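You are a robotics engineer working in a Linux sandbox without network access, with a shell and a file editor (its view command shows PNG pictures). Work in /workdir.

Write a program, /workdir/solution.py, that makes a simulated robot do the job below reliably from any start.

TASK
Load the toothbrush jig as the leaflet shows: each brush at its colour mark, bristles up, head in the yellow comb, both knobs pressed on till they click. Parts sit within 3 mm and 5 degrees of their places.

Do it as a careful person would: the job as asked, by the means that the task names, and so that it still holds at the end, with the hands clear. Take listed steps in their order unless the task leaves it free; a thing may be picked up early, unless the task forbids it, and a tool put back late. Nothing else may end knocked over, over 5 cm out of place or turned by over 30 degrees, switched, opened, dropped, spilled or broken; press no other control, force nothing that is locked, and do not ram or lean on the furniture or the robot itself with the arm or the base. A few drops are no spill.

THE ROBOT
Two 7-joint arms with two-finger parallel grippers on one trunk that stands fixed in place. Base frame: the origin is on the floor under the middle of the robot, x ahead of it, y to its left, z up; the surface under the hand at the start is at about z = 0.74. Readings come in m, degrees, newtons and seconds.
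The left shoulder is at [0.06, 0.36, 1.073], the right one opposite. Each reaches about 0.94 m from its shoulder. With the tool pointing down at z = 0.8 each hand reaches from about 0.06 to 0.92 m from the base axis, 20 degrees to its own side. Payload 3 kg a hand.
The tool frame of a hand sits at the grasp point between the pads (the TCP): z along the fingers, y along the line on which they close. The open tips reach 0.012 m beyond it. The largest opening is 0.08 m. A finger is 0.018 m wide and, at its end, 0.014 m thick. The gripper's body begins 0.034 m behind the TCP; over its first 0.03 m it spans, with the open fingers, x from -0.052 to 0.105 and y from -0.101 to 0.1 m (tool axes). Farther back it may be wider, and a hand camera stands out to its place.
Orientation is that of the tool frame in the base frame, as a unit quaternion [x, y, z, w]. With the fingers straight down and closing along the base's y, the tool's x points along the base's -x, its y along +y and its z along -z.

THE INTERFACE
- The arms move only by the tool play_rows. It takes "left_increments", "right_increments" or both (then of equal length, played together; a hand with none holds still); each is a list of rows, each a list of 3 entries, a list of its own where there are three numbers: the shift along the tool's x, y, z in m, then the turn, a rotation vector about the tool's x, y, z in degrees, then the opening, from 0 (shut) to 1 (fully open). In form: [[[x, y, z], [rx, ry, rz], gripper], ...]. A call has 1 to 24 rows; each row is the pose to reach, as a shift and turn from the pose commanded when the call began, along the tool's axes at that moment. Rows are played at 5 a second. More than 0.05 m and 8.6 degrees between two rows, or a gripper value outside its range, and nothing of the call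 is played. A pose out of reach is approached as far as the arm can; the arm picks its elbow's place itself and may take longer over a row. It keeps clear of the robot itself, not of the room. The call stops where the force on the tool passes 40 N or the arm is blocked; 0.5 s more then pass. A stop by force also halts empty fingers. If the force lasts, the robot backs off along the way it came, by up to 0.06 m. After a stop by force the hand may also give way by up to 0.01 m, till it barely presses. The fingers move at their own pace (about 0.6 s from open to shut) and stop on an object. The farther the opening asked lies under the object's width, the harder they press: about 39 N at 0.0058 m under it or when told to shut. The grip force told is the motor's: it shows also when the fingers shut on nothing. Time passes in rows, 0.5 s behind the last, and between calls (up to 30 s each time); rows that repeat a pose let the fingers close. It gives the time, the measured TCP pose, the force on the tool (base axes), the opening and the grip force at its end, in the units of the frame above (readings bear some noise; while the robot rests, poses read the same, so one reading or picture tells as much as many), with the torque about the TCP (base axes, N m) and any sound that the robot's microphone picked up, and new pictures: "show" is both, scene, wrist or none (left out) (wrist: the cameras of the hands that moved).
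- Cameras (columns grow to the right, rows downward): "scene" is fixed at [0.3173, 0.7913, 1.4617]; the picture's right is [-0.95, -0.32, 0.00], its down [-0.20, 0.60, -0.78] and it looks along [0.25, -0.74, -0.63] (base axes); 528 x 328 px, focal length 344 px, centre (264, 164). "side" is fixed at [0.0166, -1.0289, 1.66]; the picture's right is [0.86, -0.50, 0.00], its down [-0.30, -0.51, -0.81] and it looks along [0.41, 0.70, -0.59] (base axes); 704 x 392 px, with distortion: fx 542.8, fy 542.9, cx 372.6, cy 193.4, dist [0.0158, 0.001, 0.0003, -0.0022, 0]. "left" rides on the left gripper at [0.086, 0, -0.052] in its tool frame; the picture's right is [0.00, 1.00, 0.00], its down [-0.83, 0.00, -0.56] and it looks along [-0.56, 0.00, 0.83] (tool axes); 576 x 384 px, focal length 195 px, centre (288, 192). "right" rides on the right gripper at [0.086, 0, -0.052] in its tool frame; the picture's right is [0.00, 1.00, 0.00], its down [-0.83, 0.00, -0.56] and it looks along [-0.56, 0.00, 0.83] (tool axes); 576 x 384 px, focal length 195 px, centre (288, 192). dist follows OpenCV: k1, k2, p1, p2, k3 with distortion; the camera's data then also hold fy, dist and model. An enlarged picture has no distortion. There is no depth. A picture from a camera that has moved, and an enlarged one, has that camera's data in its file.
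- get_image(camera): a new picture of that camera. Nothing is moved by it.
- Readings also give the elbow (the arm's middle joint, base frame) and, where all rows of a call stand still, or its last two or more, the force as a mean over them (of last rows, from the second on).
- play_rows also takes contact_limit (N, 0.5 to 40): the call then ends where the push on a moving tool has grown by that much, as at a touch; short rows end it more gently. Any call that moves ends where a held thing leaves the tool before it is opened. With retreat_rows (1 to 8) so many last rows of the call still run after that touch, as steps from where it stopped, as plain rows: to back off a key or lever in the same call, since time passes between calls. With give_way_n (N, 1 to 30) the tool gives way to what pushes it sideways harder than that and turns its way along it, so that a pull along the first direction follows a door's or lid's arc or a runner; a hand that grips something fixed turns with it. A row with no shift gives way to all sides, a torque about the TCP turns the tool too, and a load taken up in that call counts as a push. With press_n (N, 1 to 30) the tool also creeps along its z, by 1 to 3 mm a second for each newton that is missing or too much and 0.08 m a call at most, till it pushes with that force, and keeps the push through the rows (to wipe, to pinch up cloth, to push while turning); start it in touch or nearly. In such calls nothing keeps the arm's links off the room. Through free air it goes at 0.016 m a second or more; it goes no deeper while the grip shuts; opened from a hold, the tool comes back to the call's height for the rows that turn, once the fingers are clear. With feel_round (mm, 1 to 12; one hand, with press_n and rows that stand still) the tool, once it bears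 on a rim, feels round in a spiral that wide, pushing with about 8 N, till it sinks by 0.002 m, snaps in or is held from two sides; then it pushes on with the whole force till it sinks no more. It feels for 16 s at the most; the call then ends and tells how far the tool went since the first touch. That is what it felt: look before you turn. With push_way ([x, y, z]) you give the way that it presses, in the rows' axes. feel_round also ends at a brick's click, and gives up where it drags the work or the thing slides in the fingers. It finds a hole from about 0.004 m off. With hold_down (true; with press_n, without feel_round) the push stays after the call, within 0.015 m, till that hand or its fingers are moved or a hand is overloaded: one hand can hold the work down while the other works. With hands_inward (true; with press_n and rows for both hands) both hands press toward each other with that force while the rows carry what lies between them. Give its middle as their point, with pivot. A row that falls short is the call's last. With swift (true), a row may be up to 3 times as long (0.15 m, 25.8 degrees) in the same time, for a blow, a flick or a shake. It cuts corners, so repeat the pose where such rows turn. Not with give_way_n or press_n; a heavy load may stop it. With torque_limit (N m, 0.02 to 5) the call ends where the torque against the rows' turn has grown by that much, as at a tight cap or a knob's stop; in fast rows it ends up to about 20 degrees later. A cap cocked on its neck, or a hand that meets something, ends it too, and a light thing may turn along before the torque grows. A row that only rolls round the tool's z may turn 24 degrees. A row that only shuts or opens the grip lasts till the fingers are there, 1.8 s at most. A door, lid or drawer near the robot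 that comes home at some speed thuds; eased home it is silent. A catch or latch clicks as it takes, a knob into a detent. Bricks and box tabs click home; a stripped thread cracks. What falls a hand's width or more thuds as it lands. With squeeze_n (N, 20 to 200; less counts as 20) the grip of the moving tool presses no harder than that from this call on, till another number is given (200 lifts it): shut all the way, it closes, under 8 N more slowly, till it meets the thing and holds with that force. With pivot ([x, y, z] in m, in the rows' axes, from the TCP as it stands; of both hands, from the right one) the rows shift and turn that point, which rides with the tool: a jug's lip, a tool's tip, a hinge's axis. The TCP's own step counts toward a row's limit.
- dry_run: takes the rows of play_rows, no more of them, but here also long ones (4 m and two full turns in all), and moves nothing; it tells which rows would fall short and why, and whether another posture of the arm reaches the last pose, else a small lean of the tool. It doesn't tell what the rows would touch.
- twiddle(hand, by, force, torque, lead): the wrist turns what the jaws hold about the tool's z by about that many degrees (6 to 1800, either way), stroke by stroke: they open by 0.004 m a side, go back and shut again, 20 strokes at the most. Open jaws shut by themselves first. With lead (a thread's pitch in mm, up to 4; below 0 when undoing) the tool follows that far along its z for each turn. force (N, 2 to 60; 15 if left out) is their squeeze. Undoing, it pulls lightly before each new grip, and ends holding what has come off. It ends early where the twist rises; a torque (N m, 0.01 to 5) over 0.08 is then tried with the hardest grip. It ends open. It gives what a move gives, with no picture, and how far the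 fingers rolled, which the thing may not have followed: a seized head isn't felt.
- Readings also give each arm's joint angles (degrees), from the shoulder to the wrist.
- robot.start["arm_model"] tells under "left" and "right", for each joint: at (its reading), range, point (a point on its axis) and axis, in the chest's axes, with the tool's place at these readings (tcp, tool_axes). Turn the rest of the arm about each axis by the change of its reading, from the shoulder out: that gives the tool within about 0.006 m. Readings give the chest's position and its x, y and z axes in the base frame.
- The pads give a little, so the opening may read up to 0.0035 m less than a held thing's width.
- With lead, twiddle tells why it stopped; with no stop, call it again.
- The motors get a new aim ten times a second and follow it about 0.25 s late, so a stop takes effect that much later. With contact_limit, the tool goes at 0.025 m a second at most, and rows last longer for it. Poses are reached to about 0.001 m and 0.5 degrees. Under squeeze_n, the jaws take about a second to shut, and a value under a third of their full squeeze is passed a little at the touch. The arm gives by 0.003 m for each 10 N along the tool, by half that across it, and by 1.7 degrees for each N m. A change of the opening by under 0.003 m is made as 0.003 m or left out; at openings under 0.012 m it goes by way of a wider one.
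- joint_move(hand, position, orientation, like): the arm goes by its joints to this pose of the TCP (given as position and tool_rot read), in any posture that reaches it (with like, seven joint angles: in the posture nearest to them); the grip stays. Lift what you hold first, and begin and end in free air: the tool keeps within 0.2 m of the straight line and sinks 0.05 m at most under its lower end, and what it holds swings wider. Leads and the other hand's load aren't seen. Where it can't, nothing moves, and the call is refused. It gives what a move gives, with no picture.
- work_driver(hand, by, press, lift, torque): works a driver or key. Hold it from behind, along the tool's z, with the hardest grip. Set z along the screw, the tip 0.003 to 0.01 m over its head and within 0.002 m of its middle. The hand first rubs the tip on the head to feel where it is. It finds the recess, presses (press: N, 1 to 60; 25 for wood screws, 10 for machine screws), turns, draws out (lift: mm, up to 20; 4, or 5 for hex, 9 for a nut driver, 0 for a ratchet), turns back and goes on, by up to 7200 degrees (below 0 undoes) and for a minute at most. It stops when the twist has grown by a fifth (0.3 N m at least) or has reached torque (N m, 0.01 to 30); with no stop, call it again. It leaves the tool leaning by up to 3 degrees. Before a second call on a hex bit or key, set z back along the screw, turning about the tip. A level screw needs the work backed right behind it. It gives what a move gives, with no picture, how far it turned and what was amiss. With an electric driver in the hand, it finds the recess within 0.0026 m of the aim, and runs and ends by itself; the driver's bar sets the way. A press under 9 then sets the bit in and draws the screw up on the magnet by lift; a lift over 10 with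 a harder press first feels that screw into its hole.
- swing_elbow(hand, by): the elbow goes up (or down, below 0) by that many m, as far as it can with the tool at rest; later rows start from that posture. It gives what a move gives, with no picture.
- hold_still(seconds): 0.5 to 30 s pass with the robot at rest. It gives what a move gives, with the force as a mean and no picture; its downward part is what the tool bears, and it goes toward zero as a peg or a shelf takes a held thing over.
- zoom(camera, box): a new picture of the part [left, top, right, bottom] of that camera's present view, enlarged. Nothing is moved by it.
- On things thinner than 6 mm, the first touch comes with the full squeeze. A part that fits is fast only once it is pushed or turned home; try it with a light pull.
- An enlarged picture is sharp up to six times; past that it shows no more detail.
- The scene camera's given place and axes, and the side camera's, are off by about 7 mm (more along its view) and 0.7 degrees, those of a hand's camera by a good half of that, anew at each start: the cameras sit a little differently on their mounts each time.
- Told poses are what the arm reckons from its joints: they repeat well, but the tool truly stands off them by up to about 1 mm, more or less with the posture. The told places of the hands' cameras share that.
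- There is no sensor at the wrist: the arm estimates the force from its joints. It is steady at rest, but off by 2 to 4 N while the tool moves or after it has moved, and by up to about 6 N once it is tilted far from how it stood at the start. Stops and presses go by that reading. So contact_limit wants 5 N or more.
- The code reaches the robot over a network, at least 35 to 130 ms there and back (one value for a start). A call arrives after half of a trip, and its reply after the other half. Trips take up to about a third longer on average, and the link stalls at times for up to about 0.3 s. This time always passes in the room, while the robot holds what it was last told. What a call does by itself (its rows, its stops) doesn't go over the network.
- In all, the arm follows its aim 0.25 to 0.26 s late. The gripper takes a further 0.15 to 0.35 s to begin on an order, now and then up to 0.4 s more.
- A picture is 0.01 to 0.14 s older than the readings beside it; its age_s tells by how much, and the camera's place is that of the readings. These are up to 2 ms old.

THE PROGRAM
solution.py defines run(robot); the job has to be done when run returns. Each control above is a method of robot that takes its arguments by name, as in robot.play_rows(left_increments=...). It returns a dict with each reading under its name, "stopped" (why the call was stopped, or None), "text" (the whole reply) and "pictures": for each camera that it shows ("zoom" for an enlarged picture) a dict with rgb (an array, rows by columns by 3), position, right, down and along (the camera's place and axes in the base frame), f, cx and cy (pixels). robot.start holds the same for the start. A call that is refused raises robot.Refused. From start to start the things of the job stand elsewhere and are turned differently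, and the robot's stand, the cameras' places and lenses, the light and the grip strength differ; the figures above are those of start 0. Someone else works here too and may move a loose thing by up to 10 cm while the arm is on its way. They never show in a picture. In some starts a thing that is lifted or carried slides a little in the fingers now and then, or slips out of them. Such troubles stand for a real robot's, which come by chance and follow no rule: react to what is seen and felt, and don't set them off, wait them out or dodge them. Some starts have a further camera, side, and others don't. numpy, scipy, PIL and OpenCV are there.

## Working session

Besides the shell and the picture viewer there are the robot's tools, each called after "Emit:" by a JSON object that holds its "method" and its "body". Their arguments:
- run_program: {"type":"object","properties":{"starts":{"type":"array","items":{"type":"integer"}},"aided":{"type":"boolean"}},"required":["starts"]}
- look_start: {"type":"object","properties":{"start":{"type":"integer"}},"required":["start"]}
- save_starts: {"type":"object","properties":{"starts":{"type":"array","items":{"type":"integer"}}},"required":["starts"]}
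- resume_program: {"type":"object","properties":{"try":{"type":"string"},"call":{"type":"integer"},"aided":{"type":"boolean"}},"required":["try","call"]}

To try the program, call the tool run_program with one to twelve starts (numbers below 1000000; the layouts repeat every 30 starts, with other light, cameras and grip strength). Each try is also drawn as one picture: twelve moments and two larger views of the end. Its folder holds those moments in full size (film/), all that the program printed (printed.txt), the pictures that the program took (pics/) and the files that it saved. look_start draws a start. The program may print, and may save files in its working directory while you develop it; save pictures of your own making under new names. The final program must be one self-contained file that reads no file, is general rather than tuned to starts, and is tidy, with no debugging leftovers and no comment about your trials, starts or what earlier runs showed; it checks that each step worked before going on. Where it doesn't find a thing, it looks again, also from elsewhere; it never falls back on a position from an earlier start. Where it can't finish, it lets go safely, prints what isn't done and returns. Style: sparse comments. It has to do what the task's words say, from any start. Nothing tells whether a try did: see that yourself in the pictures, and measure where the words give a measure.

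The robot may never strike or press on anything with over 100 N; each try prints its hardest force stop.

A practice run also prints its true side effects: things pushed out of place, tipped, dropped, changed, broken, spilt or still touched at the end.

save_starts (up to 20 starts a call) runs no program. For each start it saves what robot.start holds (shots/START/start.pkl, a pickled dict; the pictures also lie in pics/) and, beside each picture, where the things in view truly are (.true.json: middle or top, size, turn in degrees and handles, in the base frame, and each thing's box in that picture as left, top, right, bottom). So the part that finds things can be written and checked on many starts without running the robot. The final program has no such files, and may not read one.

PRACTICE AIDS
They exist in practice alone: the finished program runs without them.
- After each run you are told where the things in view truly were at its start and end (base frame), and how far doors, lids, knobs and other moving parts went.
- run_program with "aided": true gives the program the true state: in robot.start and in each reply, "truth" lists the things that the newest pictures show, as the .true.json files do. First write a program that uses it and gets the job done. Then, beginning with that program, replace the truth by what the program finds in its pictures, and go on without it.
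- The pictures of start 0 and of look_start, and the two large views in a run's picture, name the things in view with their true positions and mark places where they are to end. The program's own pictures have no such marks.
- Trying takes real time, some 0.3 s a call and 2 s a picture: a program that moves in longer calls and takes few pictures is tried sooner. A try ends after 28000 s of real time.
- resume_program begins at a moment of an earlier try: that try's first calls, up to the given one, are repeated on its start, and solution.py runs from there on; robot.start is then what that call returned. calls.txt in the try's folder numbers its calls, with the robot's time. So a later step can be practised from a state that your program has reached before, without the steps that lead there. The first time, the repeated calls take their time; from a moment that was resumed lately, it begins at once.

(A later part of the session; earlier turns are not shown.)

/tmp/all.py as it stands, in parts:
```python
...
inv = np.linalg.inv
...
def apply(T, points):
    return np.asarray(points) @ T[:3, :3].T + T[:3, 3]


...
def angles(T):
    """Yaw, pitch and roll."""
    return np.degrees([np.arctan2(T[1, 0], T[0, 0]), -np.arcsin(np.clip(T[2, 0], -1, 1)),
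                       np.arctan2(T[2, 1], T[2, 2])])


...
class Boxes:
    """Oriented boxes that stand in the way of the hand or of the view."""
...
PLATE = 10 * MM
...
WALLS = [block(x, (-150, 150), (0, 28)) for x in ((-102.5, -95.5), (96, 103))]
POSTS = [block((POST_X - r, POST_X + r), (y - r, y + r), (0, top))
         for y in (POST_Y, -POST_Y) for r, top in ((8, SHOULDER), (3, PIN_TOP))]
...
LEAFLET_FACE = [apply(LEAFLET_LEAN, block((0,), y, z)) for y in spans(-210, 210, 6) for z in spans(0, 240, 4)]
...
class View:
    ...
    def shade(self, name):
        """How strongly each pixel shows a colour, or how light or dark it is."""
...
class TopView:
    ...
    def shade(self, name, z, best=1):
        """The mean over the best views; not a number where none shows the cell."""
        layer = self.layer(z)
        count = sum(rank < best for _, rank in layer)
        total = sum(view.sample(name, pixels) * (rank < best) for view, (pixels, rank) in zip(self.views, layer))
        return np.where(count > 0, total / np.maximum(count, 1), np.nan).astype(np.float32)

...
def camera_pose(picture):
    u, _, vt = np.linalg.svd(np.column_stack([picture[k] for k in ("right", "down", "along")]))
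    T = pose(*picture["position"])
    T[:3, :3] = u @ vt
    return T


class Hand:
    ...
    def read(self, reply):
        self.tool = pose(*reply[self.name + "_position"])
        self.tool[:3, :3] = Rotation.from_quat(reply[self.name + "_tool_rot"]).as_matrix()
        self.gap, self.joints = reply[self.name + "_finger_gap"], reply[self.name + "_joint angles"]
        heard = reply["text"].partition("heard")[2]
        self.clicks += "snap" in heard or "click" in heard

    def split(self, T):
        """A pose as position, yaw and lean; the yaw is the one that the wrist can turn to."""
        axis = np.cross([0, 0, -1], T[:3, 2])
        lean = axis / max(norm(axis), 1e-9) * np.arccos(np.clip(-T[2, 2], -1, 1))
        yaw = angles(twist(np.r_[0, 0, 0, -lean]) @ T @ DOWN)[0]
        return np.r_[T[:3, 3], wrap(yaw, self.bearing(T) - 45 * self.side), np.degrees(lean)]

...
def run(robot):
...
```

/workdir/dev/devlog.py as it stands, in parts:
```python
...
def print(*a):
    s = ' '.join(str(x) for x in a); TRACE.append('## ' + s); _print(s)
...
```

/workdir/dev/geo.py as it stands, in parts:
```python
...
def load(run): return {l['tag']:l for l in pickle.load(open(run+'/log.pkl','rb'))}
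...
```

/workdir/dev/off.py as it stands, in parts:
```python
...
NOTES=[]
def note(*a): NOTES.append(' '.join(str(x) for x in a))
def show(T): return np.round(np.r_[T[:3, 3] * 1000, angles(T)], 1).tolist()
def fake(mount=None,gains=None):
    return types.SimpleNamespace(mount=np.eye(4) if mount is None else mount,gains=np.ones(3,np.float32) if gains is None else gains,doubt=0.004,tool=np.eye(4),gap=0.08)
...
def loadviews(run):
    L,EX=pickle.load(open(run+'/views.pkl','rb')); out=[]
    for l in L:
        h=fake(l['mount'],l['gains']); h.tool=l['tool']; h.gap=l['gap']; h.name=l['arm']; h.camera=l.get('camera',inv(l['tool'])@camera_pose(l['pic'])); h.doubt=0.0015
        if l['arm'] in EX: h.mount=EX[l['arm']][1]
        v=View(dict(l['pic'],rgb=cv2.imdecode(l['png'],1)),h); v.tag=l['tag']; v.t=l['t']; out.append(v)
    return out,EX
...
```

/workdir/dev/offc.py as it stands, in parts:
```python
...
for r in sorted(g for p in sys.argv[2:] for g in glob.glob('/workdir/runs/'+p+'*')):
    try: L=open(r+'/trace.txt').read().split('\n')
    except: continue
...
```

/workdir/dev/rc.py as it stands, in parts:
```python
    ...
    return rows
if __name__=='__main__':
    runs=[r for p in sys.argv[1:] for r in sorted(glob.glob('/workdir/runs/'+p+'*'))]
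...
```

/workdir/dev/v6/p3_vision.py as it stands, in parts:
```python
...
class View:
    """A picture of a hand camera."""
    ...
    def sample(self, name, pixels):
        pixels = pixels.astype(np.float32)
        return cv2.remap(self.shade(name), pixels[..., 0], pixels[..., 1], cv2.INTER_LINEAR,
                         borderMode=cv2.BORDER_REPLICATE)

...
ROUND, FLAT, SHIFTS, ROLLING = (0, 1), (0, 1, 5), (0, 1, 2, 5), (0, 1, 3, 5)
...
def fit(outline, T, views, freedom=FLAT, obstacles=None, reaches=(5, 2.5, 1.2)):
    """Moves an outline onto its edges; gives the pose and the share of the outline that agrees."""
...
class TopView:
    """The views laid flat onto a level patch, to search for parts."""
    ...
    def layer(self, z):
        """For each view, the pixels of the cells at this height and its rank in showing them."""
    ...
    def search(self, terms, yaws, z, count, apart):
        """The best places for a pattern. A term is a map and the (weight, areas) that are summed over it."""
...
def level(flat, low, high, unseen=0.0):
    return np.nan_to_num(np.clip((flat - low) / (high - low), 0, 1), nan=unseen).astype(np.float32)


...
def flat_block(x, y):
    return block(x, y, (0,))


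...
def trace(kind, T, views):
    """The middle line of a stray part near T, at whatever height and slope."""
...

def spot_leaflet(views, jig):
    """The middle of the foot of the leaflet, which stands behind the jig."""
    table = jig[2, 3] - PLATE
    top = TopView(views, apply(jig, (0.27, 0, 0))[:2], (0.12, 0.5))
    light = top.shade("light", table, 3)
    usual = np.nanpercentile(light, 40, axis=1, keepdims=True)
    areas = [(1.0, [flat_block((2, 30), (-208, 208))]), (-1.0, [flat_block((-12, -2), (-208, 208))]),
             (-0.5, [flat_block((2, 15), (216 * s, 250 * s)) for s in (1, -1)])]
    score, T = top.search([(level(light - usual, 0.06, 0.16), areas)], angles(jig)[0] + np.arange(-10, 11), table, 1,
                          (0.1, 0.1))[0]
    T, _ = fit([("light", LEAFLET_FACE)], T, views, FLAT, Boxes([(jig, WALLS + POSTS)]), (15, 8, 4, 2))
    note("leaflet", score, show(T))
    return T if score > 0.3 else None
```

View /tmp/a.png

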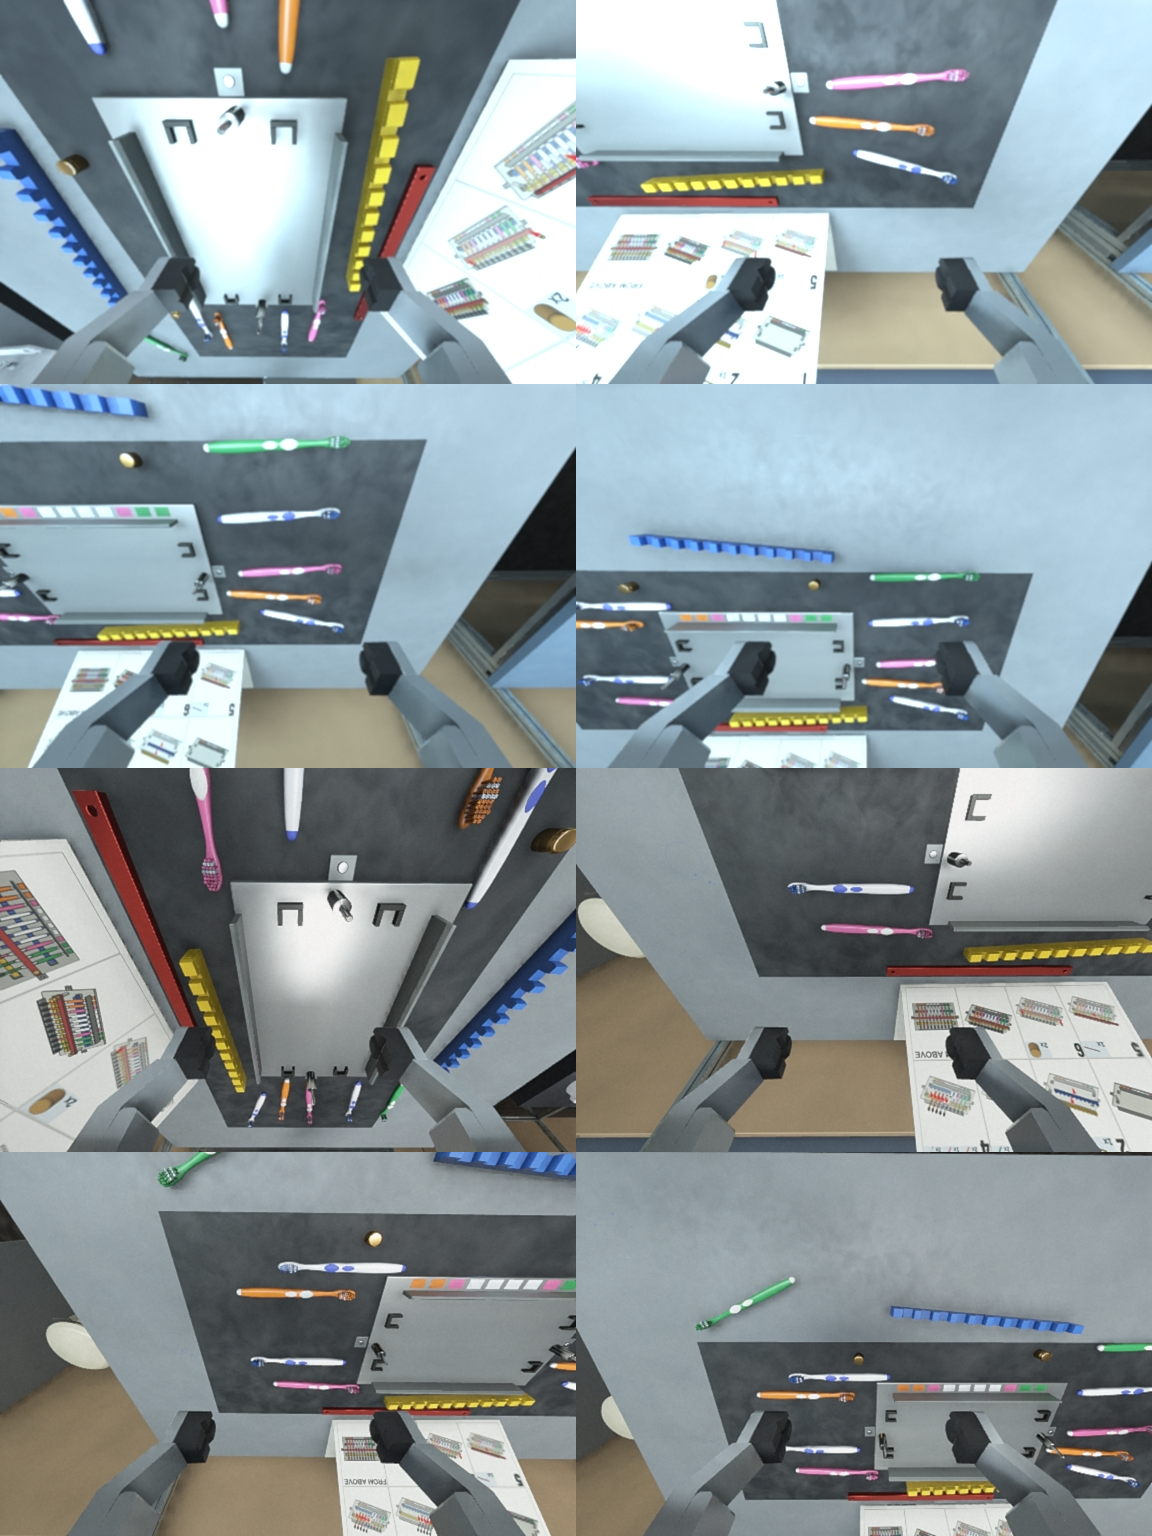

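View /tmp/b.png

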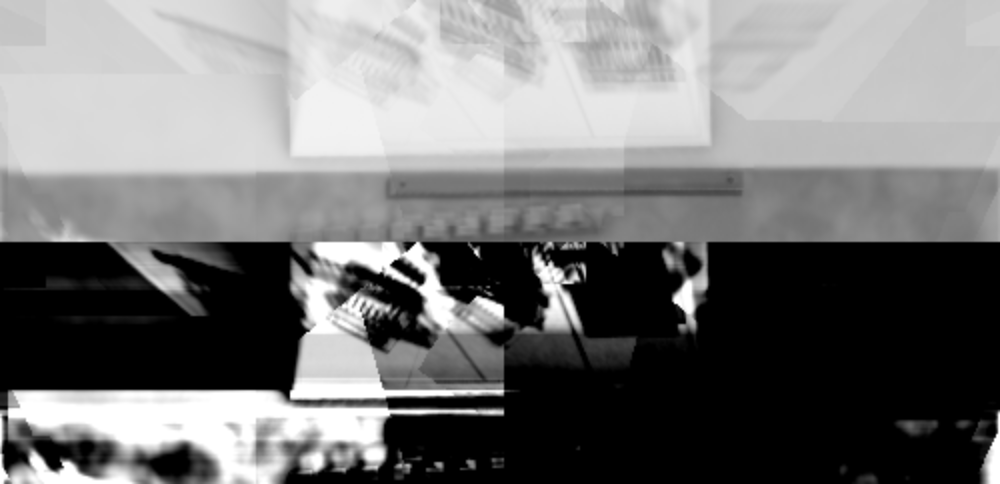

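```bash
cd /workdir/dev; cp p3_vision.py /tmp/p3_old.py; python3 - <<'E'
s=open('p3_vision.py').read()
i=s.index('def spot_leaflet')
new='''def spot_leaflet(views, jig):
    """The middle of the foot of the leaflet, which stands behind the jig."""
    table = jig[2, 3] - PLATE
    top = TopView(views, apply(jig, (0.27, 0, 0))[:2], (0.12, 0.5))
    flats = [np.where(rank < 99, view.sample("light", pixels), np.nan)
             for view, (pixels, rank) in zip(views, top.layer(table))]
    steps = np.roll(flats, -3, 1) - np.roll(flats, 3, 1)
    rise = level(np.nansum(steps, 0) / np.maximum(np.isfinite(steps).sum(0), 1), 0.03, 0.1)
    areas = [(1.0, [flat_block((-2, 2), (-208, 208))]),
             (-1.0, [flat_block((-2, 2), (216 * s, 270 * s)) for s in (1, -1)])]
    places = top.search([(rise, areas)], angles(jig)[0] + np.arange(-10, 11), table, 5, (0.008, 0.03))
    fits = [fit([("light", LEAFLET_FACE)], T, views, FLAT, Boxes([(jig, WALLS + POSTS)]), (15, 8, 4, 2))
            for _, T in places]
    T, agreement = max(fits, key=lambda result: result[1])
    note("leaflet", [(round(float(s), 2), round(float(a), 2), show(S)[:2]) for (s, _), (S, a) in zip(places, fits)], show(T))
    return T if agreement > 0.45 else None


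'''
open('p3_vision.py','w').write(s[:i]+new)
E
cat > lf.py <<'E'
from off import *
import re, multiprocessing as mp
def over(run):
    L,EX=pickle.load(open(run+'/views.pkl','rb')); out=[]
    if 'left' not in EX: return None
    for name in ('left','right'):
        ls=[l for l in L if l['arm']==name and l['tag']=='']
        k=[i for i,l in enumerate(ls) if l['pic']['f']>230]
        if not k: return None
        rest=[l for l in ls[k[0]:] if l['pic']['f']<230][:4]
        for l in rest:
            h=fake(EX[name][1],l['gains']); h.tool=l['tool']; h.gap=l['gap']; h.name=name; h.camera=l.get('camera',inv(l['tool'])@camera_pose(l['pic'])); h.doubt=0.0015
            out.append(View(dict(l['pic'],rgb=cv2.imdecode(l['png'],1)),h))
    jig=EX['left'][0].copy(); jig[:3,3]=(EX['left'][0][:3,3]+EX['right'][0][:3,3])/2
    return out,jig
def one(run):
    try:
        t=open(run+'/trace.txt').read()
        m=re.findall(r'#  leaflet .*(\[[^\[]*\])',t)
        if not m: return None
        r=over(run)
        if r is None: return None
        t0=time.time(); T=spot_leaflet(*r)
        old=json.loads(m[0])
        d=None if T is None else np.round(np.array(show(T))[[0,1,3]]-np.array(old)[[0,1,3]],1).tolist()
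        return run[8:],d,round(time.time()-t0,1),NOTES[-1][8:]
    except Exception as e: return run,repr(e),0,''
if __name__=='__main__':
    cv2.setNumThreads(1)
    runs=sorted(r[:-10] for r in glob.glob('../runs/0[2-9]*/views.pkl'))
    with mp.Pool(4) as p: R=[r for r in p.map(one,runs) if r]
    pickle.dump(R,open('/tmp/lf.pkl','wb'))
    for r in R:
        c=re.findall(r'\(([-\d.]+), ([-\d.]+), \[([-\d.]+), ([-\d.]+)\]',r[3])
        c=np.array(c,float)
        if not len(c): print(r); continue
        b=c[c[:,1].argmax()]; wrong=[a for s,a,x,y in c if np.hypot(x-b[2],y-b[3])>12]
        print(r[0],r[1],r[2],'score',c[0,0],'first ok',np.hypot(*(c[0,2:]-b[2:]))<12,'agree',b[1],'wrong',max(wrong,default=0))
E
nproc; OMP_NUM_THREADS=1 OPENBLAS_NUM_THREADS=1 timeout 560 python3 lf.py
```

```text
2
022_start3 [-13.6, -1.4, 1.4] 1.7 score 0.98 first ok True agree 0.77 wrong 0.73
023_start10 [-22.0, 2.0, 1.1] 2.1 score 0.97 first ok False agree 0.64 wrong 0.61
023_start5 [0.0, -0.1, -0.0] 1.4 score 0.97 first ok True agree 0.75 wrong 0.48
023_start6 [-1.1, -0.0, -0.3] 2.3 score 0.96 first ok True agree 0.64 wrong 0.62
023_start7 [-0.0, -0.0, 0.0] 1.5 score 0.93 first ok True agree 0.74 wrong 0.59
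023_start8 [0.0, -0.0, -0.0] 1.6 score 0.94 first ok True agree 0.77 wrong 0.6
023_start9 [0.0, -0.0, -0.0] 1.7 score 0.98 first ok True agree 0.77 wrong 0.69
024_start6 [-0.2, 0.2, -0.1] 1.8 score 0.97 first ok True agree 0.82 wrong 0.73
025_start10 [-0.0, -0.0, 0.0] 1.7 score 0.96 first ok True agree 0.75 wrong 0.67
026_start8 [-11.6, 0.4, -0.1] 2.1 score 0.94 first ok True agree 0.82 wrong 0.37
027_start8 [-0.0, 0.1, 0.0] 2.0 score 0.96 first ok True agree 0.69 wrong 0.3
028_start2 [-0.0, 0.0, 0.0] 1.9 score 0.96 first ok True agree 0.75 wrong 0.52
028_start6 [0.0, -0.0, -0.0] 1.9 score 0.95 first ok True agree 0.75 wrong 0.72
028_start9 [-0.0, 0.0, -0.0] 2.2 score 1.0 first ok True agree 0.72 wrong 0.61
029_start1 [-0.1, 0.0, -0.0] 1.6 score 0.94 first ok True agree 0.74 wrong 0.69
029_start18 [0.0, 0.0, 0.0] 2.2 score 0.99 first ok True agree 0.76 wrong 0.45
029_start21 [0.0, 0.1, 0.0] 2.1 score 0.99 first ok True agree 0.78 wrong 0.6
029_start24 [-0.1, 0.0, 0.0] 1.8 score 0.91 first ok True agree 0.69 wrong 0.46
031_start2 [-0.0, -0.0, -0.0] 1.8 score 0.98 first ok True agree 0.68 wrong 0.22
031_start22 [-0.0, 0.0, -0.0] 1.9 score 0.93 first ok True agree 0.73 wrong 0.72
031_start24 [0.0, 0.0, -0.0] 1.9 score 0.88 first ok True agree 0.73 wrong 0.48
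032_start15 [-5.0, 0.7, -1.4] 1.9 score 0.86 first ok True agree 0.95 wrong 0.64
032_start22 [-0.0, -0.0, 0.0] 2.0 score 0.96 first ok True agree 0.76 wrong 0.71
032_start24 [0.0, 0.0, 0.0] 1.8 score 0.91 first ok True agree 0.74 wrong 0.43
032_start25 [0.0, -0.0, -0.0] 2.1 score 0.96 first ok True agree 0.73 wrong 0.53
032_start28 [-0.0, -0.0, -0.0] 2.2 score 0.9 first ok True agree 0.68 wrong 0.52
032_start7 [-0.1, 0.0, 0.0] 1.8 score 0.89 first ok True agree 0.67 wrong 0.51
033_start30 [0.0, 0.0, 0.0] 1.8 score 0.98 first ok True agree 0.66 wrong 0.65
033_start33 [-10.8, -1.5, 2.6] 1.9 score 0.97 first ok True agree 0.77 wrong 0.62
033_start34 [-0.0, -0.0, 0.0] 2.0 score 0.98 first ok True agree 0.74 wrong 0.57
033_start41 [0.0, 0.0, -0.0] 1.9 score 0.99 first ok True agree 0.71 wrong 0.53
033_start42 [0.0, 0.0, -0.0] 1.8 score 0.93 first ok True agree 0.6 wrong 0.56
033_start43 [-9.3, 1.8, -2.8] 2.2 score 0.95 first ok True agree 0.85 wrong 0.56
033_start44 [-9.0, 1.4, -0.6] 2.2 score 0.93 first ok True agree 0.63 wrong 0.56
033_start46 [-2.1, -310.2, 0.3] 2.1 score 0.84 first ok False agree 0.77 wrong 0.71
034_start35 [0.0, 0.0, -0.0] 2.3 score 0.94 first ok True agree 0.69 wrong 0.5
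034_start47 [-11.2, -2.4, 3.2] 2.3 score 0.95 first ok True agree 0.69 wrong 0.53
034_start49 [0.0, -0.0, 0.0] 2.3 score 0.95 first ok True agree 0.78 wrong 0.6
034_start50 [-0.0, -0.0, -0.0] 2.3 score 0.93 first ok False agree 0.68 wrong 0.49
034_start53 [-0.0, 0.0, 0.0] 2.1 score 0.95 first ok True agree 0.7 wrong 0.64
034_start56 [-0.0, 0.0, 0.0] 2.1 score 0.83 first ok True agree 0.65 wrong 0.62
034_start57 [0.0, -0.0, -0.0] 2.0 score 0.96 first ok True agree 0.66 wrong 0.62
034_start59 [-16.9, -0.1, 1.9] 2.3 score 0.98 first ok True agree 0.74 wrong 0.65
035_start60 [0.0, 0.0, 0.0] 2.1 score 0.99 first ok True agree 0.67 wrong 0.47
035_start61 [-0.0, -0.0, 0.0] 2.4 score 0.91 first ok False agree 0.64 wrong 0.54
035_start62 [-0.0, 0.0, 0.0] 2.3 score 0.98 first ok True agree 0.78 wrong 0.66
035_start63 [-13.3, -1.2, 1.4] 2.2 score 0.96 first ok True agree 0.81 wrong 0.76
035_start64 [0.0, 0.0, -0.0] 2.2 score 0.98 first ok True agree 0.63 wrong 0.56
035_start65 [0.0, 0.0, 0.0] 2.2 score 0.94 first ok False agree 0.64 wrong 0.52
036_start62 [-0.0, -0.0, 0.0] 2.2 score 0.96 first ok True agree 0.77 wrong 0.31
036_start64 [0.1, 0.0, 0.0] 2.3 score 0.98 first ok True agree 0.68 wrong 0.51
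036_start66 [-17.9, -0.0, -1.9] 2.1 score 0.92 first ok False agree 0.73 wrong 0.72
036_start67 [-0.0, 0.0, 0.0] 2.3 score 0.91 first ok True agree 0.59 wrong 0.52
036_start68 [-11.7, 0.2, 0.0] 2.2 score 0.95 first ok True agree 0.71 wrong 0.42
036_start69 [0.0, -0.0, 0.1] 1.9 score 0.98 first ok True agree 0.73 wrong 0.68
036_start70 [0.0, -0.0, -0.0] 2.1 score 0.95 first ok True agree 0.76 wrong 0.63
036_start71 [0.0, -0.0, 0.0] 2.2 score 1.0 first ok True agree 0.68 wrong 0.55
037_start62 [-0.0, -0.0, -0.0] 2.0 score 0.97 first ok True agree 0.78 wrong 0.59
037_start66 [-18.0, 0.4, -2.0] 2.1 score 0.92 first ok False agree 0.77 wrong 0.7
037_start67 [-0.0, -0.1, -0.0] 2.1 score 0.92 first ok True agree 0.65 wrong 0.52
037_start69 [-0.0, -0.0, 0.0] 2.3 score 0.99 first ok True agree 0.7 wrong 0.62
037_start70 [0.0, -0.0, -0.0] 2.1 score 0.91 first ok True agree 0.64 wrong 0.6
037_start71 [-0.0, 0.0, 0.0] 2.1 score 0.99 first ok True agree 0.71 wrong 0.58
037_start72 [-0.0, -0.0, 0.0] 2.1 score 0.95 first ok True agree 0.77 wrong 0.71
037_start73 [-9.8, 2.7, -2.8] 2.3 score 0.97 first ok False agree 0.67 wrong 0.54
038_start66 [-0.0, -0.0, -0.0] 2.1 score 0.93 first ok True agree 0.73 wrong 0.55
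038_start69 [-15.2, -0.3, -0.5] 2.3 score 0.99 first ok False agree 0.67 wrong 0.55
038_start70 [-0.0, -0.0, 0.0] 2.2 score 0.94 first ok True agree 0.69 wrong 0.67
038_start73 [-10.2, 2.0, -2.7] 2.4 score 0.97 first ok False agree 0.67 wrong 0.6
038_start74 [0.0, 0.0, 0.0] 2.2 score 0.97 first ok True agree 0.79 wrong 0.32
038_start75 [0.0, 0.0, -0.0] 2.1 score 0.9 first ok True agree 0.81 wrong 0.38
038_start76 [0.0, 0.0, 0.0] 2.2 score 0.87 first ok False agree 0.65 wrong 0.49
038_start77 [0.0, 0.0, 0.0] 2.2 score 0.91 first ok False agree 0.77 wrong 0.72
039_start78 [-0.0, -0.0, 0.0] 2.3 score 0.97 first ok True agree 0.68 wrong 0.44
039_start79 [0.0, -0.0, -0.0] 2.1 score 0.99 first ok True agree 0.7 wrong 0.5
039_start80 [0.0, -0.0, 0.0] 2.4 score 0.92 first ok True agree 0.71 wrong 0.51
039_start81 [-19.2, -286.7, -0.5] 2.2 score 0.93 first ok False agree 0.68 wrong 0.65
039_start82 [0.1, 0.0, 0.0] 2.2 score 0.94 first ok True agree 0.78 wrong 0.6
039_start83 [-0.0, 0.0, 0.0] 2.2 score 0.99 first ok True agree 0.72 wrong 0.55
040_start84 [1.2, 0.1, -0.4] 2.1 score 0.92 first ok True agree 0.72 wrong 0.59
040_start85 [-0.1, 0.0, 0.0] 2.1 score 0.98 first ok True agree 0.7 wrong 0.54
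040_start86 [-0.6, -205.6, -1.2] 2.2 score 0.87 first ok False agree 0.51 wrong 0.47
040_start87 [0.0, 0.0, -0.0] 2.0 score 0.97 first ok True agree 0.74 wrong 0.64
040_start88 [-0.0, -0.1, -0.0] 2.5 score 0.91 first ok True agree 0.62 wrong 0.59
040_start89 [0.1, 0.0, 0.0] 2.2 score 0.98 first ok True agree 0.77 wrong 0.7
042_start103 [-9.7, 1.4, -2.6] 2.2 score 0.93 first ok True agree 0.81 wrong 0.6
042_start110 [0.0, 0.0, 0.0] 2.2 score 0.94 first ok True agree 0.6 wrong 0.36
048_start101 [0.0, -0.0, -0.0] 2.0 score 0.99 first ok True agree 0.67 wrong 0.54
048_start103 [-9.8, 1.6, -2.7] 2.2 score 0.96 first ok True agree 0.83 wrong 0.6
048_start104 [-0.0, 0.0, 0.0] 2.3 score 0.92 first ok True agree 0.6 wrong 0.38
048_start106 [-0.0, 0.0, 0.0] 2.2 score 0.87 first ok True agree 0.75 wrong 0.59
049_start104 [0.0, -0.0, -0.0] 2.4 score 0.93 first ok True agree 0.62 wrong 0.58
049_start107 [2.2, -0.2, 1.0] 2.4 score 0.92 first ok False agree 0.74 wrong 0.69
049_start109 [0.0, -0.0, -0.0] 2.1 score 0.97 first ok True agree 0.74 wrong 0.59
049_start110 [-0.0, 0.1, 0.0] 2.4 score 0.93 first ok True agree 0.62 wrong 0.5
049_start113 [0.0, 0.0, 0.0] 2.1 score 0.97 first ok True agree 0.73 wrong 0.56
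049_start116 [-0.0, -0.0, 0.0] 2.1 score 0.86 first ok False agree 0.71 wrong 0.7
050_start102 [-0.0, 0.0, 0.1] 2.1 score 0.97 first ok True agree 0.77 wrong 0.68
050_start107 [0.0, 0.0, -0.0] 2.2 score 0.92 first ok False agree 0.76 wrong 0.7
050_start116 [0.6, -0.2, -0.3] 1.8 score 0.84 first ok False agree 0.67 wrong 0.53
050_start117 [-0.0, 0.0, 0.0] 1.6 score 0.97 first ok True agree 0.74 wrong 0.69
050_start119 [-16.5, 0.8, 1.8] 1.5 score 0.97 first ok True agree 0.75 wrong 0.72
051_start102 [0.1, 0.0, 0.0] 2.2 score 0.96 first ok True agree 0.75 wrong 0.64
051_start103 [-9.8, 1.3, -2.5] 2.1 score 0.94 first ok True agree 0.8 wrong 0.62
051_start63 [-9.7, -1.9, 2.5] 2.1 score 0.95 first ok True agree 0.61 wrong 0.55
051_start89 [-16.9, -0.8, 1.6] 1.8 score 0.96 first ok True agree 0.72 wrong 0.72
053_start124 [0.0, -0.0, -0.0] 1.6 score 0.99 first ok True agree 0.75 wrong 0.42
054_start124 [0.0, -0.0, 0.0] 1.3 score 0.98 first ok True agree 0.74 wrong 0.48
055_start124 [0.0, -0.0, 0.0] 1.0 score 0.97 first ok True agree 0.78 wrong 0.59
056_start121 [0.0, -0.0, 0.0] 1.1 score 0.89 first ok False agree 0.73 wrong 0.69
056_start130 [-0.0, 0.0, -0.0] 2.1 score 0.97 first ok True agree 0.76 wrong 0.68
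056_start132 [0.0, -0.0, 0.0] 2.1 score 0.95 first ok True agree 0.73 wrong 0.64
056_start133 [-11.7, 3.0, -1.8] 2.2 score 0.95 first ok False agree 0.65 wrong 0.64
056_start134 [-0.0, 0.1, 0.0] 1.5 score 0.92 first ok True agree 0.65 wrong 0.42
056_start135 [-0.0, 0.0, -0.0] 1.6 score 0.91 first ok True agree 0.87 wrong 0.43
056_start136 [0.0, 0.0, 0.0] 1.4 score 0.88 first ok True agree 0.65 wrong 0.58
056_start137 [0.0, -0.1, 0.0] 1.0 score 0.92 first ok False agree 0.76 wrong 0.73
056_start138 [0.0, -0.0, 0.0] 1.1 score 0.95 first ok True agree 0.55 wrong 0.49
056_start139 [-25.7, -296.5, -1.0] 2.0 score 0.98 first ok False agree 0.76 wrong 0.75
056_start140 [0.0, 0.1, -0.0] 2.2 score 0.92 first ok True agree 0.72 wrong 0.63
056_start141 [48.2, -206.4, -1.1] 2.2 score 1.0 first ok True agree 0.59 wrong 0.36
```

```bash
cd /workdir/dev; cat > lf2.py <<'E'
from lf import *
import warnings; warnings.simplefilter('ignore')
def variants(views,jig):
    table = jig[2, 3] - PLATE
    out={}
    top = TopView(views, apply(jig, (0.27, 0, 0))[:2], (0.12, 0.5))
    yaws=angles(jig)[0] + np.arange(-10, 11)
    flats = [np.where(rank < 99, view.sample("light", pixels), np.nan) for view, (pixels, rank) in zip(views, top.layer(table))]
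    def step(axis):
        steps = np.roll(flats, -3, axis) - np.roll(flats, 3, axis)
        return np.nansum(steps, 0) / np.maximum(np.isfinite(steps).sum(0), 1)
    rise=level(step(1),0.03,0.1)
    a1 = [(1.0, [flat_block((-2, 2), (-208, 208))]), (-1.0, [flat_block((-2, 2), (216 * s, 270 * s)) for s in (1, -1)])]
    out['step']=top.search([(rise,a1)],yaws,table,1,(0.1,0.1))[0]
    side=np.clip(step(2)/0.15,-1,1).astype(np.float32)
    a2=[(0.5,[flat_block((3,18),(-212,-208))]),(-0.5,[flat_block((3,18),(208,212))])]
    out['step+side']=top.search([(rise,a1),(side,a2)],yaws,table,1,(0.1,0.1))[0]
    areas = [(1.0, [flat_block((2, 30), (-208, 208))]), (-1.0, [flat_block((-12, -2), (-208, 208))]),
             (-0.5, [flat_block((2, 15), (216 * s, 250 * s)) for s in (1, -1)])]
    L=[]
    for vs in (views[:4],views[4:]):
        t=TopView(vs, apply(jig, (0.27, 0, 0))[:2], (0.12, 0.5))
        light=t.shade('light',table,3)
        L.append(light-np.nanpercentile(light, 30, axis=1, keepdims=True))
    out['percam']=top.search([(level(np.nanmean(L,0),0.06,0.16),areas)],yaws,table,1,(0.1,0.1))[0]
    res={}
    for k,(s,T) in out.items():
        S,a=fit([("light", LEAFLET_FACE)], T, views, FLAT, Boxes([(jig, WALLS + POSTS)]), (15, 8, 4, 2))
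        res[k]=(float(s),show(T),show(S),float(a))
    return res
def one(run):
    t=open(run+'/trace.txt').read()
    m=re.findall(r'#  leaflet .*(\[[^\[]*\])',t)
    if not m: return None
    r=over(run)
    return r and (run[8:],json.loads(m[0]),variants(*r))
if __name__=='__main__':
    cv2.setNumThreads(1)
    runs=sorted(r[:-10] for r in glob.glob('../runs/0[2-9]*/views.pkl'))
    with mp.Pool(2) as p: R=[r for r in p.map(one,runs) if r]
    pickle.dump(R,open('/tmp/lf2.pkl','wb'))
    lay={}
    for run,old,res in R: lay.setdefault(int(run.split('start')[1])%30,[]).append(old)
    for k in R[0][2]:
        print('==',k,'min score',sorted(round(r[2][k][0],2) for r in R)[:6])
        for run,old,res in R:
            ref=np.median(lay[int(run.split('start')[1])%30],0)
            s,T,S,a=res[k]; d=(np.array(S)-ref)[[0,1,3]]; d0=(np.array(T)-ref)[[0,1,3]]
            if abs(d[0])>3 or abs(d[1])>5: print(run,round(s,2),d0.round(1),d.round(1),round(a,2))
E
OMP_NUM_THREADS=1 OPENBLAS_NUM_THREADS=1 timeout 560 python3 lf2.py
```

```text
== step min score [0.83, 0.84, 0.84, 0.86, 0.86, 0.87]
022_start3 0.98 [-9.6  1.5  5. ] [-10.4  -1.    2. ] 0.77
033_start33 0.97 [-12.5  -2.6   5. ] [-11.8  -0.7   2. ] 0.77
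033_start44 0.93 [-1.7 -9.4  0.9] [-9.4  1.1  0. ] 0.63
034_start50 0.93 [-11.4  40.3   6.1] [-14.2  44.3   2.4] 0.49
034_start59 0.98 [-17.4 -14.2   4.7] [-16.    1.2   1.7] 0.74
035_start61 0.91 [ -23.4 -269.1    8.3] [ -22.6 -272.7    7.3] 0.21
035_start63 0.96 [-12.7   2.6   4.9] [-12.3  -1.7   1.9] 0.81
035_start65 0.94 [ -24.6 -331.2   -1.5] [ -26.6 -341.3    0.5] 0.41
038_start76 0.87 [ -0.9 -35.8   3.6] [  0.3 -21.7  -0.4] 0.47
038_start77 0.91 [-11.1 -21.    5.3] [-12.5  -2.2   2.4] 0.72
040_start86 0.87 [ -1.2 -33.7   2.4] [ -0.7 -35.6  -0.5] 0.42
040_start88 0.91 [-3.8 20.6 -2.1] [-8.2 -0.   1. ] 0.59
048_start106 0.87 [ -2.  -34.7   3.5] [  1.8 -10.7   0. ] 0.63
049_start107 0.92 [-13.  -22.4   5.1] [-12.4  -3.6   2.1] 0.69
049_start116 0.86 [  0.9 -40.2   2.7] [  1.  -36.3  -0.4] 0.47
050_start107 0.92 [-10.8 -22.5   5.1] [-11.8  -3.6   2.1] 0.7
050_start116 0.84 [  0.9 -42.2   2.7] [  1.2 -35.6  -0.4] 0.5
050_start119 0.97 [-17.8 -13.2   4.6] [-16.6   0.6   1.8] 0.75
051_start63 0.95 [-7.3 21.2 -2.8] [-10.8  -2.3   0. ] 0.59
051_start89 0.96 [-17.7 -14.    5.4] [-17.   -0.7   1.6] 0.72
056_start121 0.89 [ -19.6 -198.1    0.5] [ -16.9 -208.3    3.3] 0.69
056_start137 0.92 [-11.6 -21.7   5.2] [-12.9  -3.    2. ] 0.73
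== step+side min score [1.46, 1.47, 1.47, 1.5, 1.51, 1.52]
022_start3 1.9 [ 6.4 -0.5  1. ] [3.2 0.4 0.6] 0.73
032_start15 1.71 [12.6 -0.2 -0.2] [ 4.8 -1.4  1.4] 0.58
051_start63 1.62 [ 4.7 -0.8  0.2] [-3.2 -1.3 -1.7] 0.52
== percam min score [0.85, 0.85, 0.85, 0.85, 0.86, 0.86]
022_start3 0.91 [4.4 5.5 1. ] [3.2 0.4 0.6] 0.73
032_start15 0.95 [10.6 -0.2 -0.2] [ 4.7 -1.4  1.4] 0.58
051_start63 0.89 [ 2.7 -2.8  0.2] [-3.3 -1.3 -1.7] 0.52
```

```bash
cd /workdir/dev; python3 - <<'E'
s=open('p3_vision.py').read()
i=s.index('def spot_leaflet')
new='''def spot_leaflet(views, jig):
    """The middle of the foot of the leaflet behind the jig, from the steps in brightness within each view."""
    table = jig[2, 3] - PLATE
    top = TopView(views, apply(jig, (0.27, 0, 0))[:2], (0.12, 0.5))
    flats = [np.where(rank < 99, view.sample("light", pixels), np.nan)
             for view, (pixels, rank) in zip(views, top.layer(table))]
    steps = [np.roll(flats, -3, axis) - np.roll(flats, 3, axis) for axis in (1, 2)]
    ahead, aside = (np.nansum(step, 0) / np.maximum(np.isfinite(step).sum(0), 1) for step in steps)
    foot = [(1.0, [flat_block((-2, 2), (-208, 208))]),
            (-1.0, [flat_block((-2, 2), (216 * s, 270 * s)) for s in (1, -1)])]
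    ends = [(-s, [flat_block((3, 18), (208 * s, 212 * s))]) for s in (1, -1)]
    score, T = top.search([(level(ahead, 0.03, 0.1), foot), (level(aside, -0.15, 0.15), ends)],
                          angles(jig)[0] + np.arange(-10, 11), table, 1, (0.1, 0.1))[0]
    T, _ = fit([("light", LEAFLET_FACE)], T, views, FLAT, Boxes([(jig, WALLS + POSTS)]), (15, 8, 4, 2))
    note("leaflet", score, show(T))
    return T if score > 1.15 else None


'''
open('p3_vision.py','w').write(s[:i]+new)
E
cat > lf3.py <<'E'
from lf import *
def one(run):
    t=open(run+'/trace.txt').read()
    m=re.findall(r'#  leaflet .*(\[[^\[]*\])',t)
    if not m: return None
    r=over(run)
    if not r: return None
    T=spot_leaflet(*r)
    return run[8:],json.loads(m[0]),T is not None and show(T),float(NOTES[-1].split()[1])
if __name__=='__main__':
    cv2.setNumThreads(1)
    runs=sorted(r[:-10] for r in glob.glob('../runs/0[2-9]*/views.pkl'))
    with mp.Pool(2) as p: R=[r for r in p.map(one,runs) if r]
    lay={}
    for run,old,*_ in R: lay.setdefault(int(run.split('start')[1])%30,[]).append(old)
    print(len(R),'min score',sorted(round(r[3],2) for r in R)[:6])
    for run,old,S,s in R:
        ref=np.median(lay[int(run.split('start')[1])%30],0)
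        if not S: print(run,'none'); continue
        d=(np.array(S)-ref)[[0,1,3]]
        if abs(d[0])>3 or abs(d[1])>5 or '141' in run: print(run,round(s,2),d.round(1))
E
OMP_NUM_THREADS=1 OPENBLAS_NUM_THREADS=1 timeout 560 python3 lf3.py; sed -n 295,350p p6_job.py; cat p4_hand.py
```

```text
121 min score [1.46, 1.47, 1.47, 1.5, 1.51, 1.52]
022_start3 1.9 [3.2 0.4 0.6]
032_start15 1.71 [ 4.8 -1.4  1.4]
051_start63 1.62 [-3.2 -1.3 -1.7]
056_start141 1.98 [0.6 1.8 1. ]

    def aim(self, hand, local, height, offset=None):
        """Measures the jig and the held part from this posture; gives the part's seat."""
        views = []
        if offset is not None:
            self.travel(hand, hand.within_reach(pose(*offset) @ raised(hand.jig @ local @ hand.hold, height)))
            views.append(self.gauge(hand))
        self.travel(hand, raised(hand.jig @ local @ hand.hold, height))
        views.append(self.gauge(hand, 0.5))
        if hand.hold[2, 2] > -np.cos(np.radians(36)):
            raise Trouble(f"the {hand.part.kind.name} has swung round in the fingers")
        combs = self.seated("comb") if hand.part.kind.sort == "brush" else []
        outline = jig_outline(self.marks) + [(shade, [apply(comb.seat, piece) for piece in pieces])
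                                             for comb in combs for shade, pieces in comb.kind.outline[:1]]
        freedom = FLAT if offset is None else SHIFTS
        jig, agreement = fit(outline, hand.jig, views, freedom, self.cover(hand.part, *combs), (2.5, 1.2))
        note("aim", round(agreement, 2), show(inv(hand.jig) @ jig))
        return (jig if agreement > 0.5 else hand.jig) @ local

    def check_ends(self, comb):
        """Whether both ends of a comb have sunk into their sockets, as seen along it and from in front."""
        hand, (x, y, z) = comb.placer, comb.T[:3, 3]
        views = [hand.look(apply(comb.T, comb.kind.corners))]
        self.travel(hand, hand.within_reach(tool_pose(x - 0.06, y, z + 0.09, 0, -10)), OPEN)
        views += [hand.look(apply(comb.T, block((30 * s, 160 * s), (-12, 12), (0, 34)))) for s in (1, -1)]
        T, agreement = fit(comb.kind.outline, comb.T, views, UPRIGHT, self.cover(comb), (8, 4, 2, 1.2))
        ends = apply(inv(comb.T) @ T, [(comb.kind.half * s, 0, 0) for s in (1, -1)])[:, 2]
        note("ends", comb.kind.name, round(agreement, 2), show(inv(comb.T) @ T), np.round(ends / MM, 1))
        if agreement < 0.55:
            raise Trouble(f"the {comb.kind.name} does not lie as it was put")
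        if np.ptp(ends) < 3 * MM and norm((T - comb.T)[:3, 3]) < 4.5 * MM:
            return True
        comb.T = T
        return False

    def check(self, part):
        """Whether a part lies in its seat, as the hand that put it there sees it. A rolled brush is turned back."""
        seat, part.seat = part.seat, None
        for leeway in (3.3, 4.5, 5.5, 6.5):
            T, agreement, roll = fit_seated(part.kind, part.T, part.placer.look(apply(part.T, part.kind.corners)))
            note("check", part.kind.name, round(agreement, 2), show(inv(part.T) @ T)[:5] + [round(float(roll), 1)])
            if agreement < 0.55:
                break
            if not in_place(part.T, T):
                part.T = T
                return False
            if abs(roll) < leeway:
                part.seat = seat
                return True
            if leeway < 6:
                self.roll_back(part, T, roll)
        raise Trouble(f"the {part.kind.name} does not lie as it was put")

    # Handling

    def pick(self, hand, part, grasp):
# ---------------------------------------------------------------- hands

DOWN = np.diag([-1.0, 1.0, -1.0, 1.0])
OPEN = 0.08
WRIST, WRIST_ASIDE, FOLDED, STRETCHED = 0.207, 0.088, 0.235, 0.712


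def tool_pose(x, y, z, yaw=0.0, pitch=0.0, roll=0.0):
    """At yaw 0 the fingers point down and close along y, with the camera on the robot's side."""
    return pose(x, y, z, yaw, pitch, roll) @ DOWN


def camera_pose(picture):
    u, _, vt = np.linalg.svd(np.column_stack([picture[k] for k in ("right", "down", "along")]))
    T = pose(*picture["position"])
    T[:3, :3] = u @ vt
    return T


class Hand:
    """An arm with its gripper and camera. While it holds a part, hold is the tool's pose in the part's frame."""

    def __init__(self, robot, name):
        self.robot, self.name, self.side = robot, name, 1 if name == "left" else -1
        chest, axes = np.array(robot.start["chest position"]), np.array(robot.start["chest axes"])
        self.shoulder = chest + robot.start["arm_model"][name]["point"][0] @ axes
        self.mount, self.doubt = np.eye(4), 7 * MM
        self.other, self.jig, self.part, self.hold, self.clicks = None, None, None, None, 0
        self.read(robot.start)
        self.opening = self.gap
        first = robot.start["pictures"][name]
        self.camera = inv(self.tool) @ camera_pose(first)
        self.f, self.centre = first["f"], np.array([first["cx"], first["cy"]])
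        self.size = np.array(first["rgb"].shape[1::-1])
        rgb = first["rgb"][:250].reshape(-1, 3) + 1.0
        self.gains = np.median(rgb.mean(1, keepdims=True) / rgb, 0).astype(np.float32)

    def read(self, reply):
        self.tool = pose(*reply[self.name + "_position"])
        self.tool[:3, :3] = Rotation.from_quat(reply[self.name + "_tool_rot"]).as_matrix()
        self.gap, self.joints = reply[self.name + "_finger_gap"], reply[self.name + "_joint angles"]
        heard = reply["text"].partition("heard")[2]
        self.clicks += "snap" in heard or "click" in heard

    def split(self, T):
        """A pose as position, yaw and lean; the yaw is the one that the wrist can turn to."""
        axis = np.cross([0, 0, -1], T[:3, 2])
        lean = axis / max(norm(axis), 1e-9) * np.arccos(np.clip(-T[2, 2], -1, 1))
        yaw = angles(twist(np.r_[0, 0, 0, -lean]) @ T @ DOWN)[0]
        return np.r_[T[:3, 3], wrap(yaw, self.bearing(T) - 45 * self.side), np.degrees(lean)]

    @staticmethod
    def join(v):
        return twist(np.r_[v[:3], np.radians(v[4:])]) @ tool_pose(0, 0, 0, v[3])

    def bearing(self, T):
        x, y, _ = apply(T, (0, 0, -WRIST)) - self.shoulder
        return np.degrees(np.arctan2(y, x))

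    def span(self, T):
        """The distance from the shoulder to the wrist."""
        v = apply(T, (0, 0, -WRIST)) - self.shoulder
        along = v @ T[:3, 2]
        return np.hypot(along, norm(v - along * T[:3, 2]) - WRIST_ASIDE)

    def spare_reach(self, T):
        span = self.span(T)
        return min(STRETCHED - span, span - FOLDED)

    def spare_turn(self, T):
        return 164 - abs(self.split(T)[3] - self.bearing(T) + 45 * self.side)

    def reaches(self, T):
        return self.spare_reach(T) > 0 and self.spare_turn(T) > 14

    def is_at(self, T, slack=1.0):
        off = inv(T) @ self.tool
        turn = np.degrees(Rotation.from_matrix(off[:3, :3]).magnitude())
        return norm(off[:3, 3]) < 1.5 * MM * slack and turn < 1.3 * slack

    def within_reach(self, T):
        """The pose, shifted along the arm as far as needed."""
        T = T.copy()
        while self.spare_reach(T) < 0.008:
            T[:2, 3] += (self.shoulder - T[:3, 3])[:2] * np.copysign(0.01, self.span(T) - 0.5)
        return T

    def play(self, steps, gap=None, **options):
        """Plays poses given relative to the present one; gives why it was stopped, if it was."""
        self.opening = self.opening if gap is None else gap
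        rows = [[step[:3, 3].tolist(), Rotation.from_matrix(step[:3, :3]).as_rotvec(degrees=True).tolist(),
                 float(np.clip(self.opening / OPEN, 0, 1))] for step in steps]
        reply = self.robot.play_rows(**{self.name + "_increments": rows}, **options)
        self.read(reply)
        return reply["stopped"]

    def path(self, targets, stride):
        points, poses = [self.split(T) for T in (self.tool, *targets)], []
            turn = abs(b[3] - a[3]) + norm(b[4:] - a[4:])
            n = int(max(norm(b[:3] - a[:3]) / stride, turn / 7.5)) + 1
            poses += [self.join(a + (b - a) * k / n) for k in range(1, n + 1)]
        return poses

    def glide(self, targets, stride, **options):
        poses = self.path(targets, stride)
        for chunk in np.array_split(np.array(poses + poses[-1:]), len(poses) // 22 + 1):
            if self.play([inv(self.tool) @ T for T in chunk], **options):
                return False
        return True

    def move(self, *targets, gap=None, stride=0.04):
        """Goes through the poses in free air; tells whether it arrived."""
        self.opening = self.opening if gap is None else gap
        return self.glide(targets, stride) and (
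            self.is_at(targets[-1]) or self.glide(targets[-1:], stride) and self.is_at(targets[-1], 3))

    def touch(self, target, force=5):
        """Goes slowly to the pose; tells whether it met something."""
        return not self.glide([target], 0.04, contact_limit=force)

    def press(self, force, shifts=((0, 0, 0),) * 6, **options):
        """Pushes down with a force while it goes through shifts in the base frame."""
        axes = self.tool[:3, :3].T
        self.play([pose(*axes @ shift) for shift in shifts], press_n=force, push_way=(-axes[:, 2]).tolist(), **options)

    def ease(self):
        """Takes the push off the tool where it stands, so that it does not sink when the fingers open."""
        here = self.tool
        self.play([inv(here) @ raised(here, 2.5 * MM)])
        self.move(here)

    def grip(self, gap):
        self.play([pose()], gap)

    def check_grip(self):
        if self.part and self.gap < 4 * MM:
            part, self.part = self.part, None
            part.T = self.tool @ inv(self.hold)
            raise Trouble(f"the {part.kind.name} slipped out of the fingers")

    def height(self, T):
        """How far the held part is above a pose."""
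        self.check_grip()
        note("off", show(inv(T) @ self.tool @ inv(self.hold)))
        return (inv(T) @ self.tool @ inv(self.hold))[2, 3]

    def unwind(self):
        """Brings an elbow that has drifted sideways back over the arm."""
        q, bearing = self.joints, self.bearing(self.tool)
        high = self.tool[2, 3] > self.shoulder[2] - 0.17
        if 30 < abs(q[2]) < (180 if high else 65) and self.tool[2, 2] < -0.9:
            like = [-self.side * bearing, q[1] * np.cos(np.radians(q[2])), 0, q[3], 0, 45,
                    self.side * (self.split(self.tool)[3] - bearing)]
            note("unwind", self.name, q)
            with contextlib.suppress(self.robot.Refused):
                self.read(self.robot.joint_move(hand=self.name, position=self.tool[:3, 3].tolist(), like=like,
                                                orientation=Rotation.from_matrix(self.tool[:3, :3]).as_quat().tolist()))

    def look(self, points=None):
        """A picture, enlarged round the points if there are any."""
        if points is not None:
            frame = self.tool @ self.camera @ self.mount
            p = apply(inv(frame), points)
            pixels = np.clip(self.centre + self.f * p[:, :2] / np.maximum(p[:, 2:], 0.01), 0, self.size)
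            half = self.size / 2 * np.clip(((np.ptp(pixels, axis=0) + 12) / self.size).max(), 1 / 6, 1)
            middle = np.clip((pixels.min(0) + pixels.max(0)) / 2, half, self.size - half)
            if half[0] < 0.42 * self.size[0]:
                box = np.round(np.r_[middle - half, middle + half]).astype(int).tolist()
                return self.view(self.robot.zoom(camera=self.name, box=box)["pictures"]["zoom"])
        return self.view(self.robot.get_image(camera=self.name)["pictures"][self.name])

    def view(self, picture):
        # A picture's axes are told more finely than the tool's.
        self.tool = self.tool.copy()
        self.tool[:3, :3] = camera_pose(picture)[:3, :3] @ self.camera[:3, :3].T
        return View(picture, self)
```

```bash
cd /workdir/dev && python3 final.py && cp ../solution.py clean_v8.py && wc -l ../solution.py && grep -n "note(\|TAG\|EXTRA\|pickle" ../solution.py
```

```text
never read: ['_', '__init__', 'run']
1820 lines; long: []
['open']
1819 ../solution.py
```

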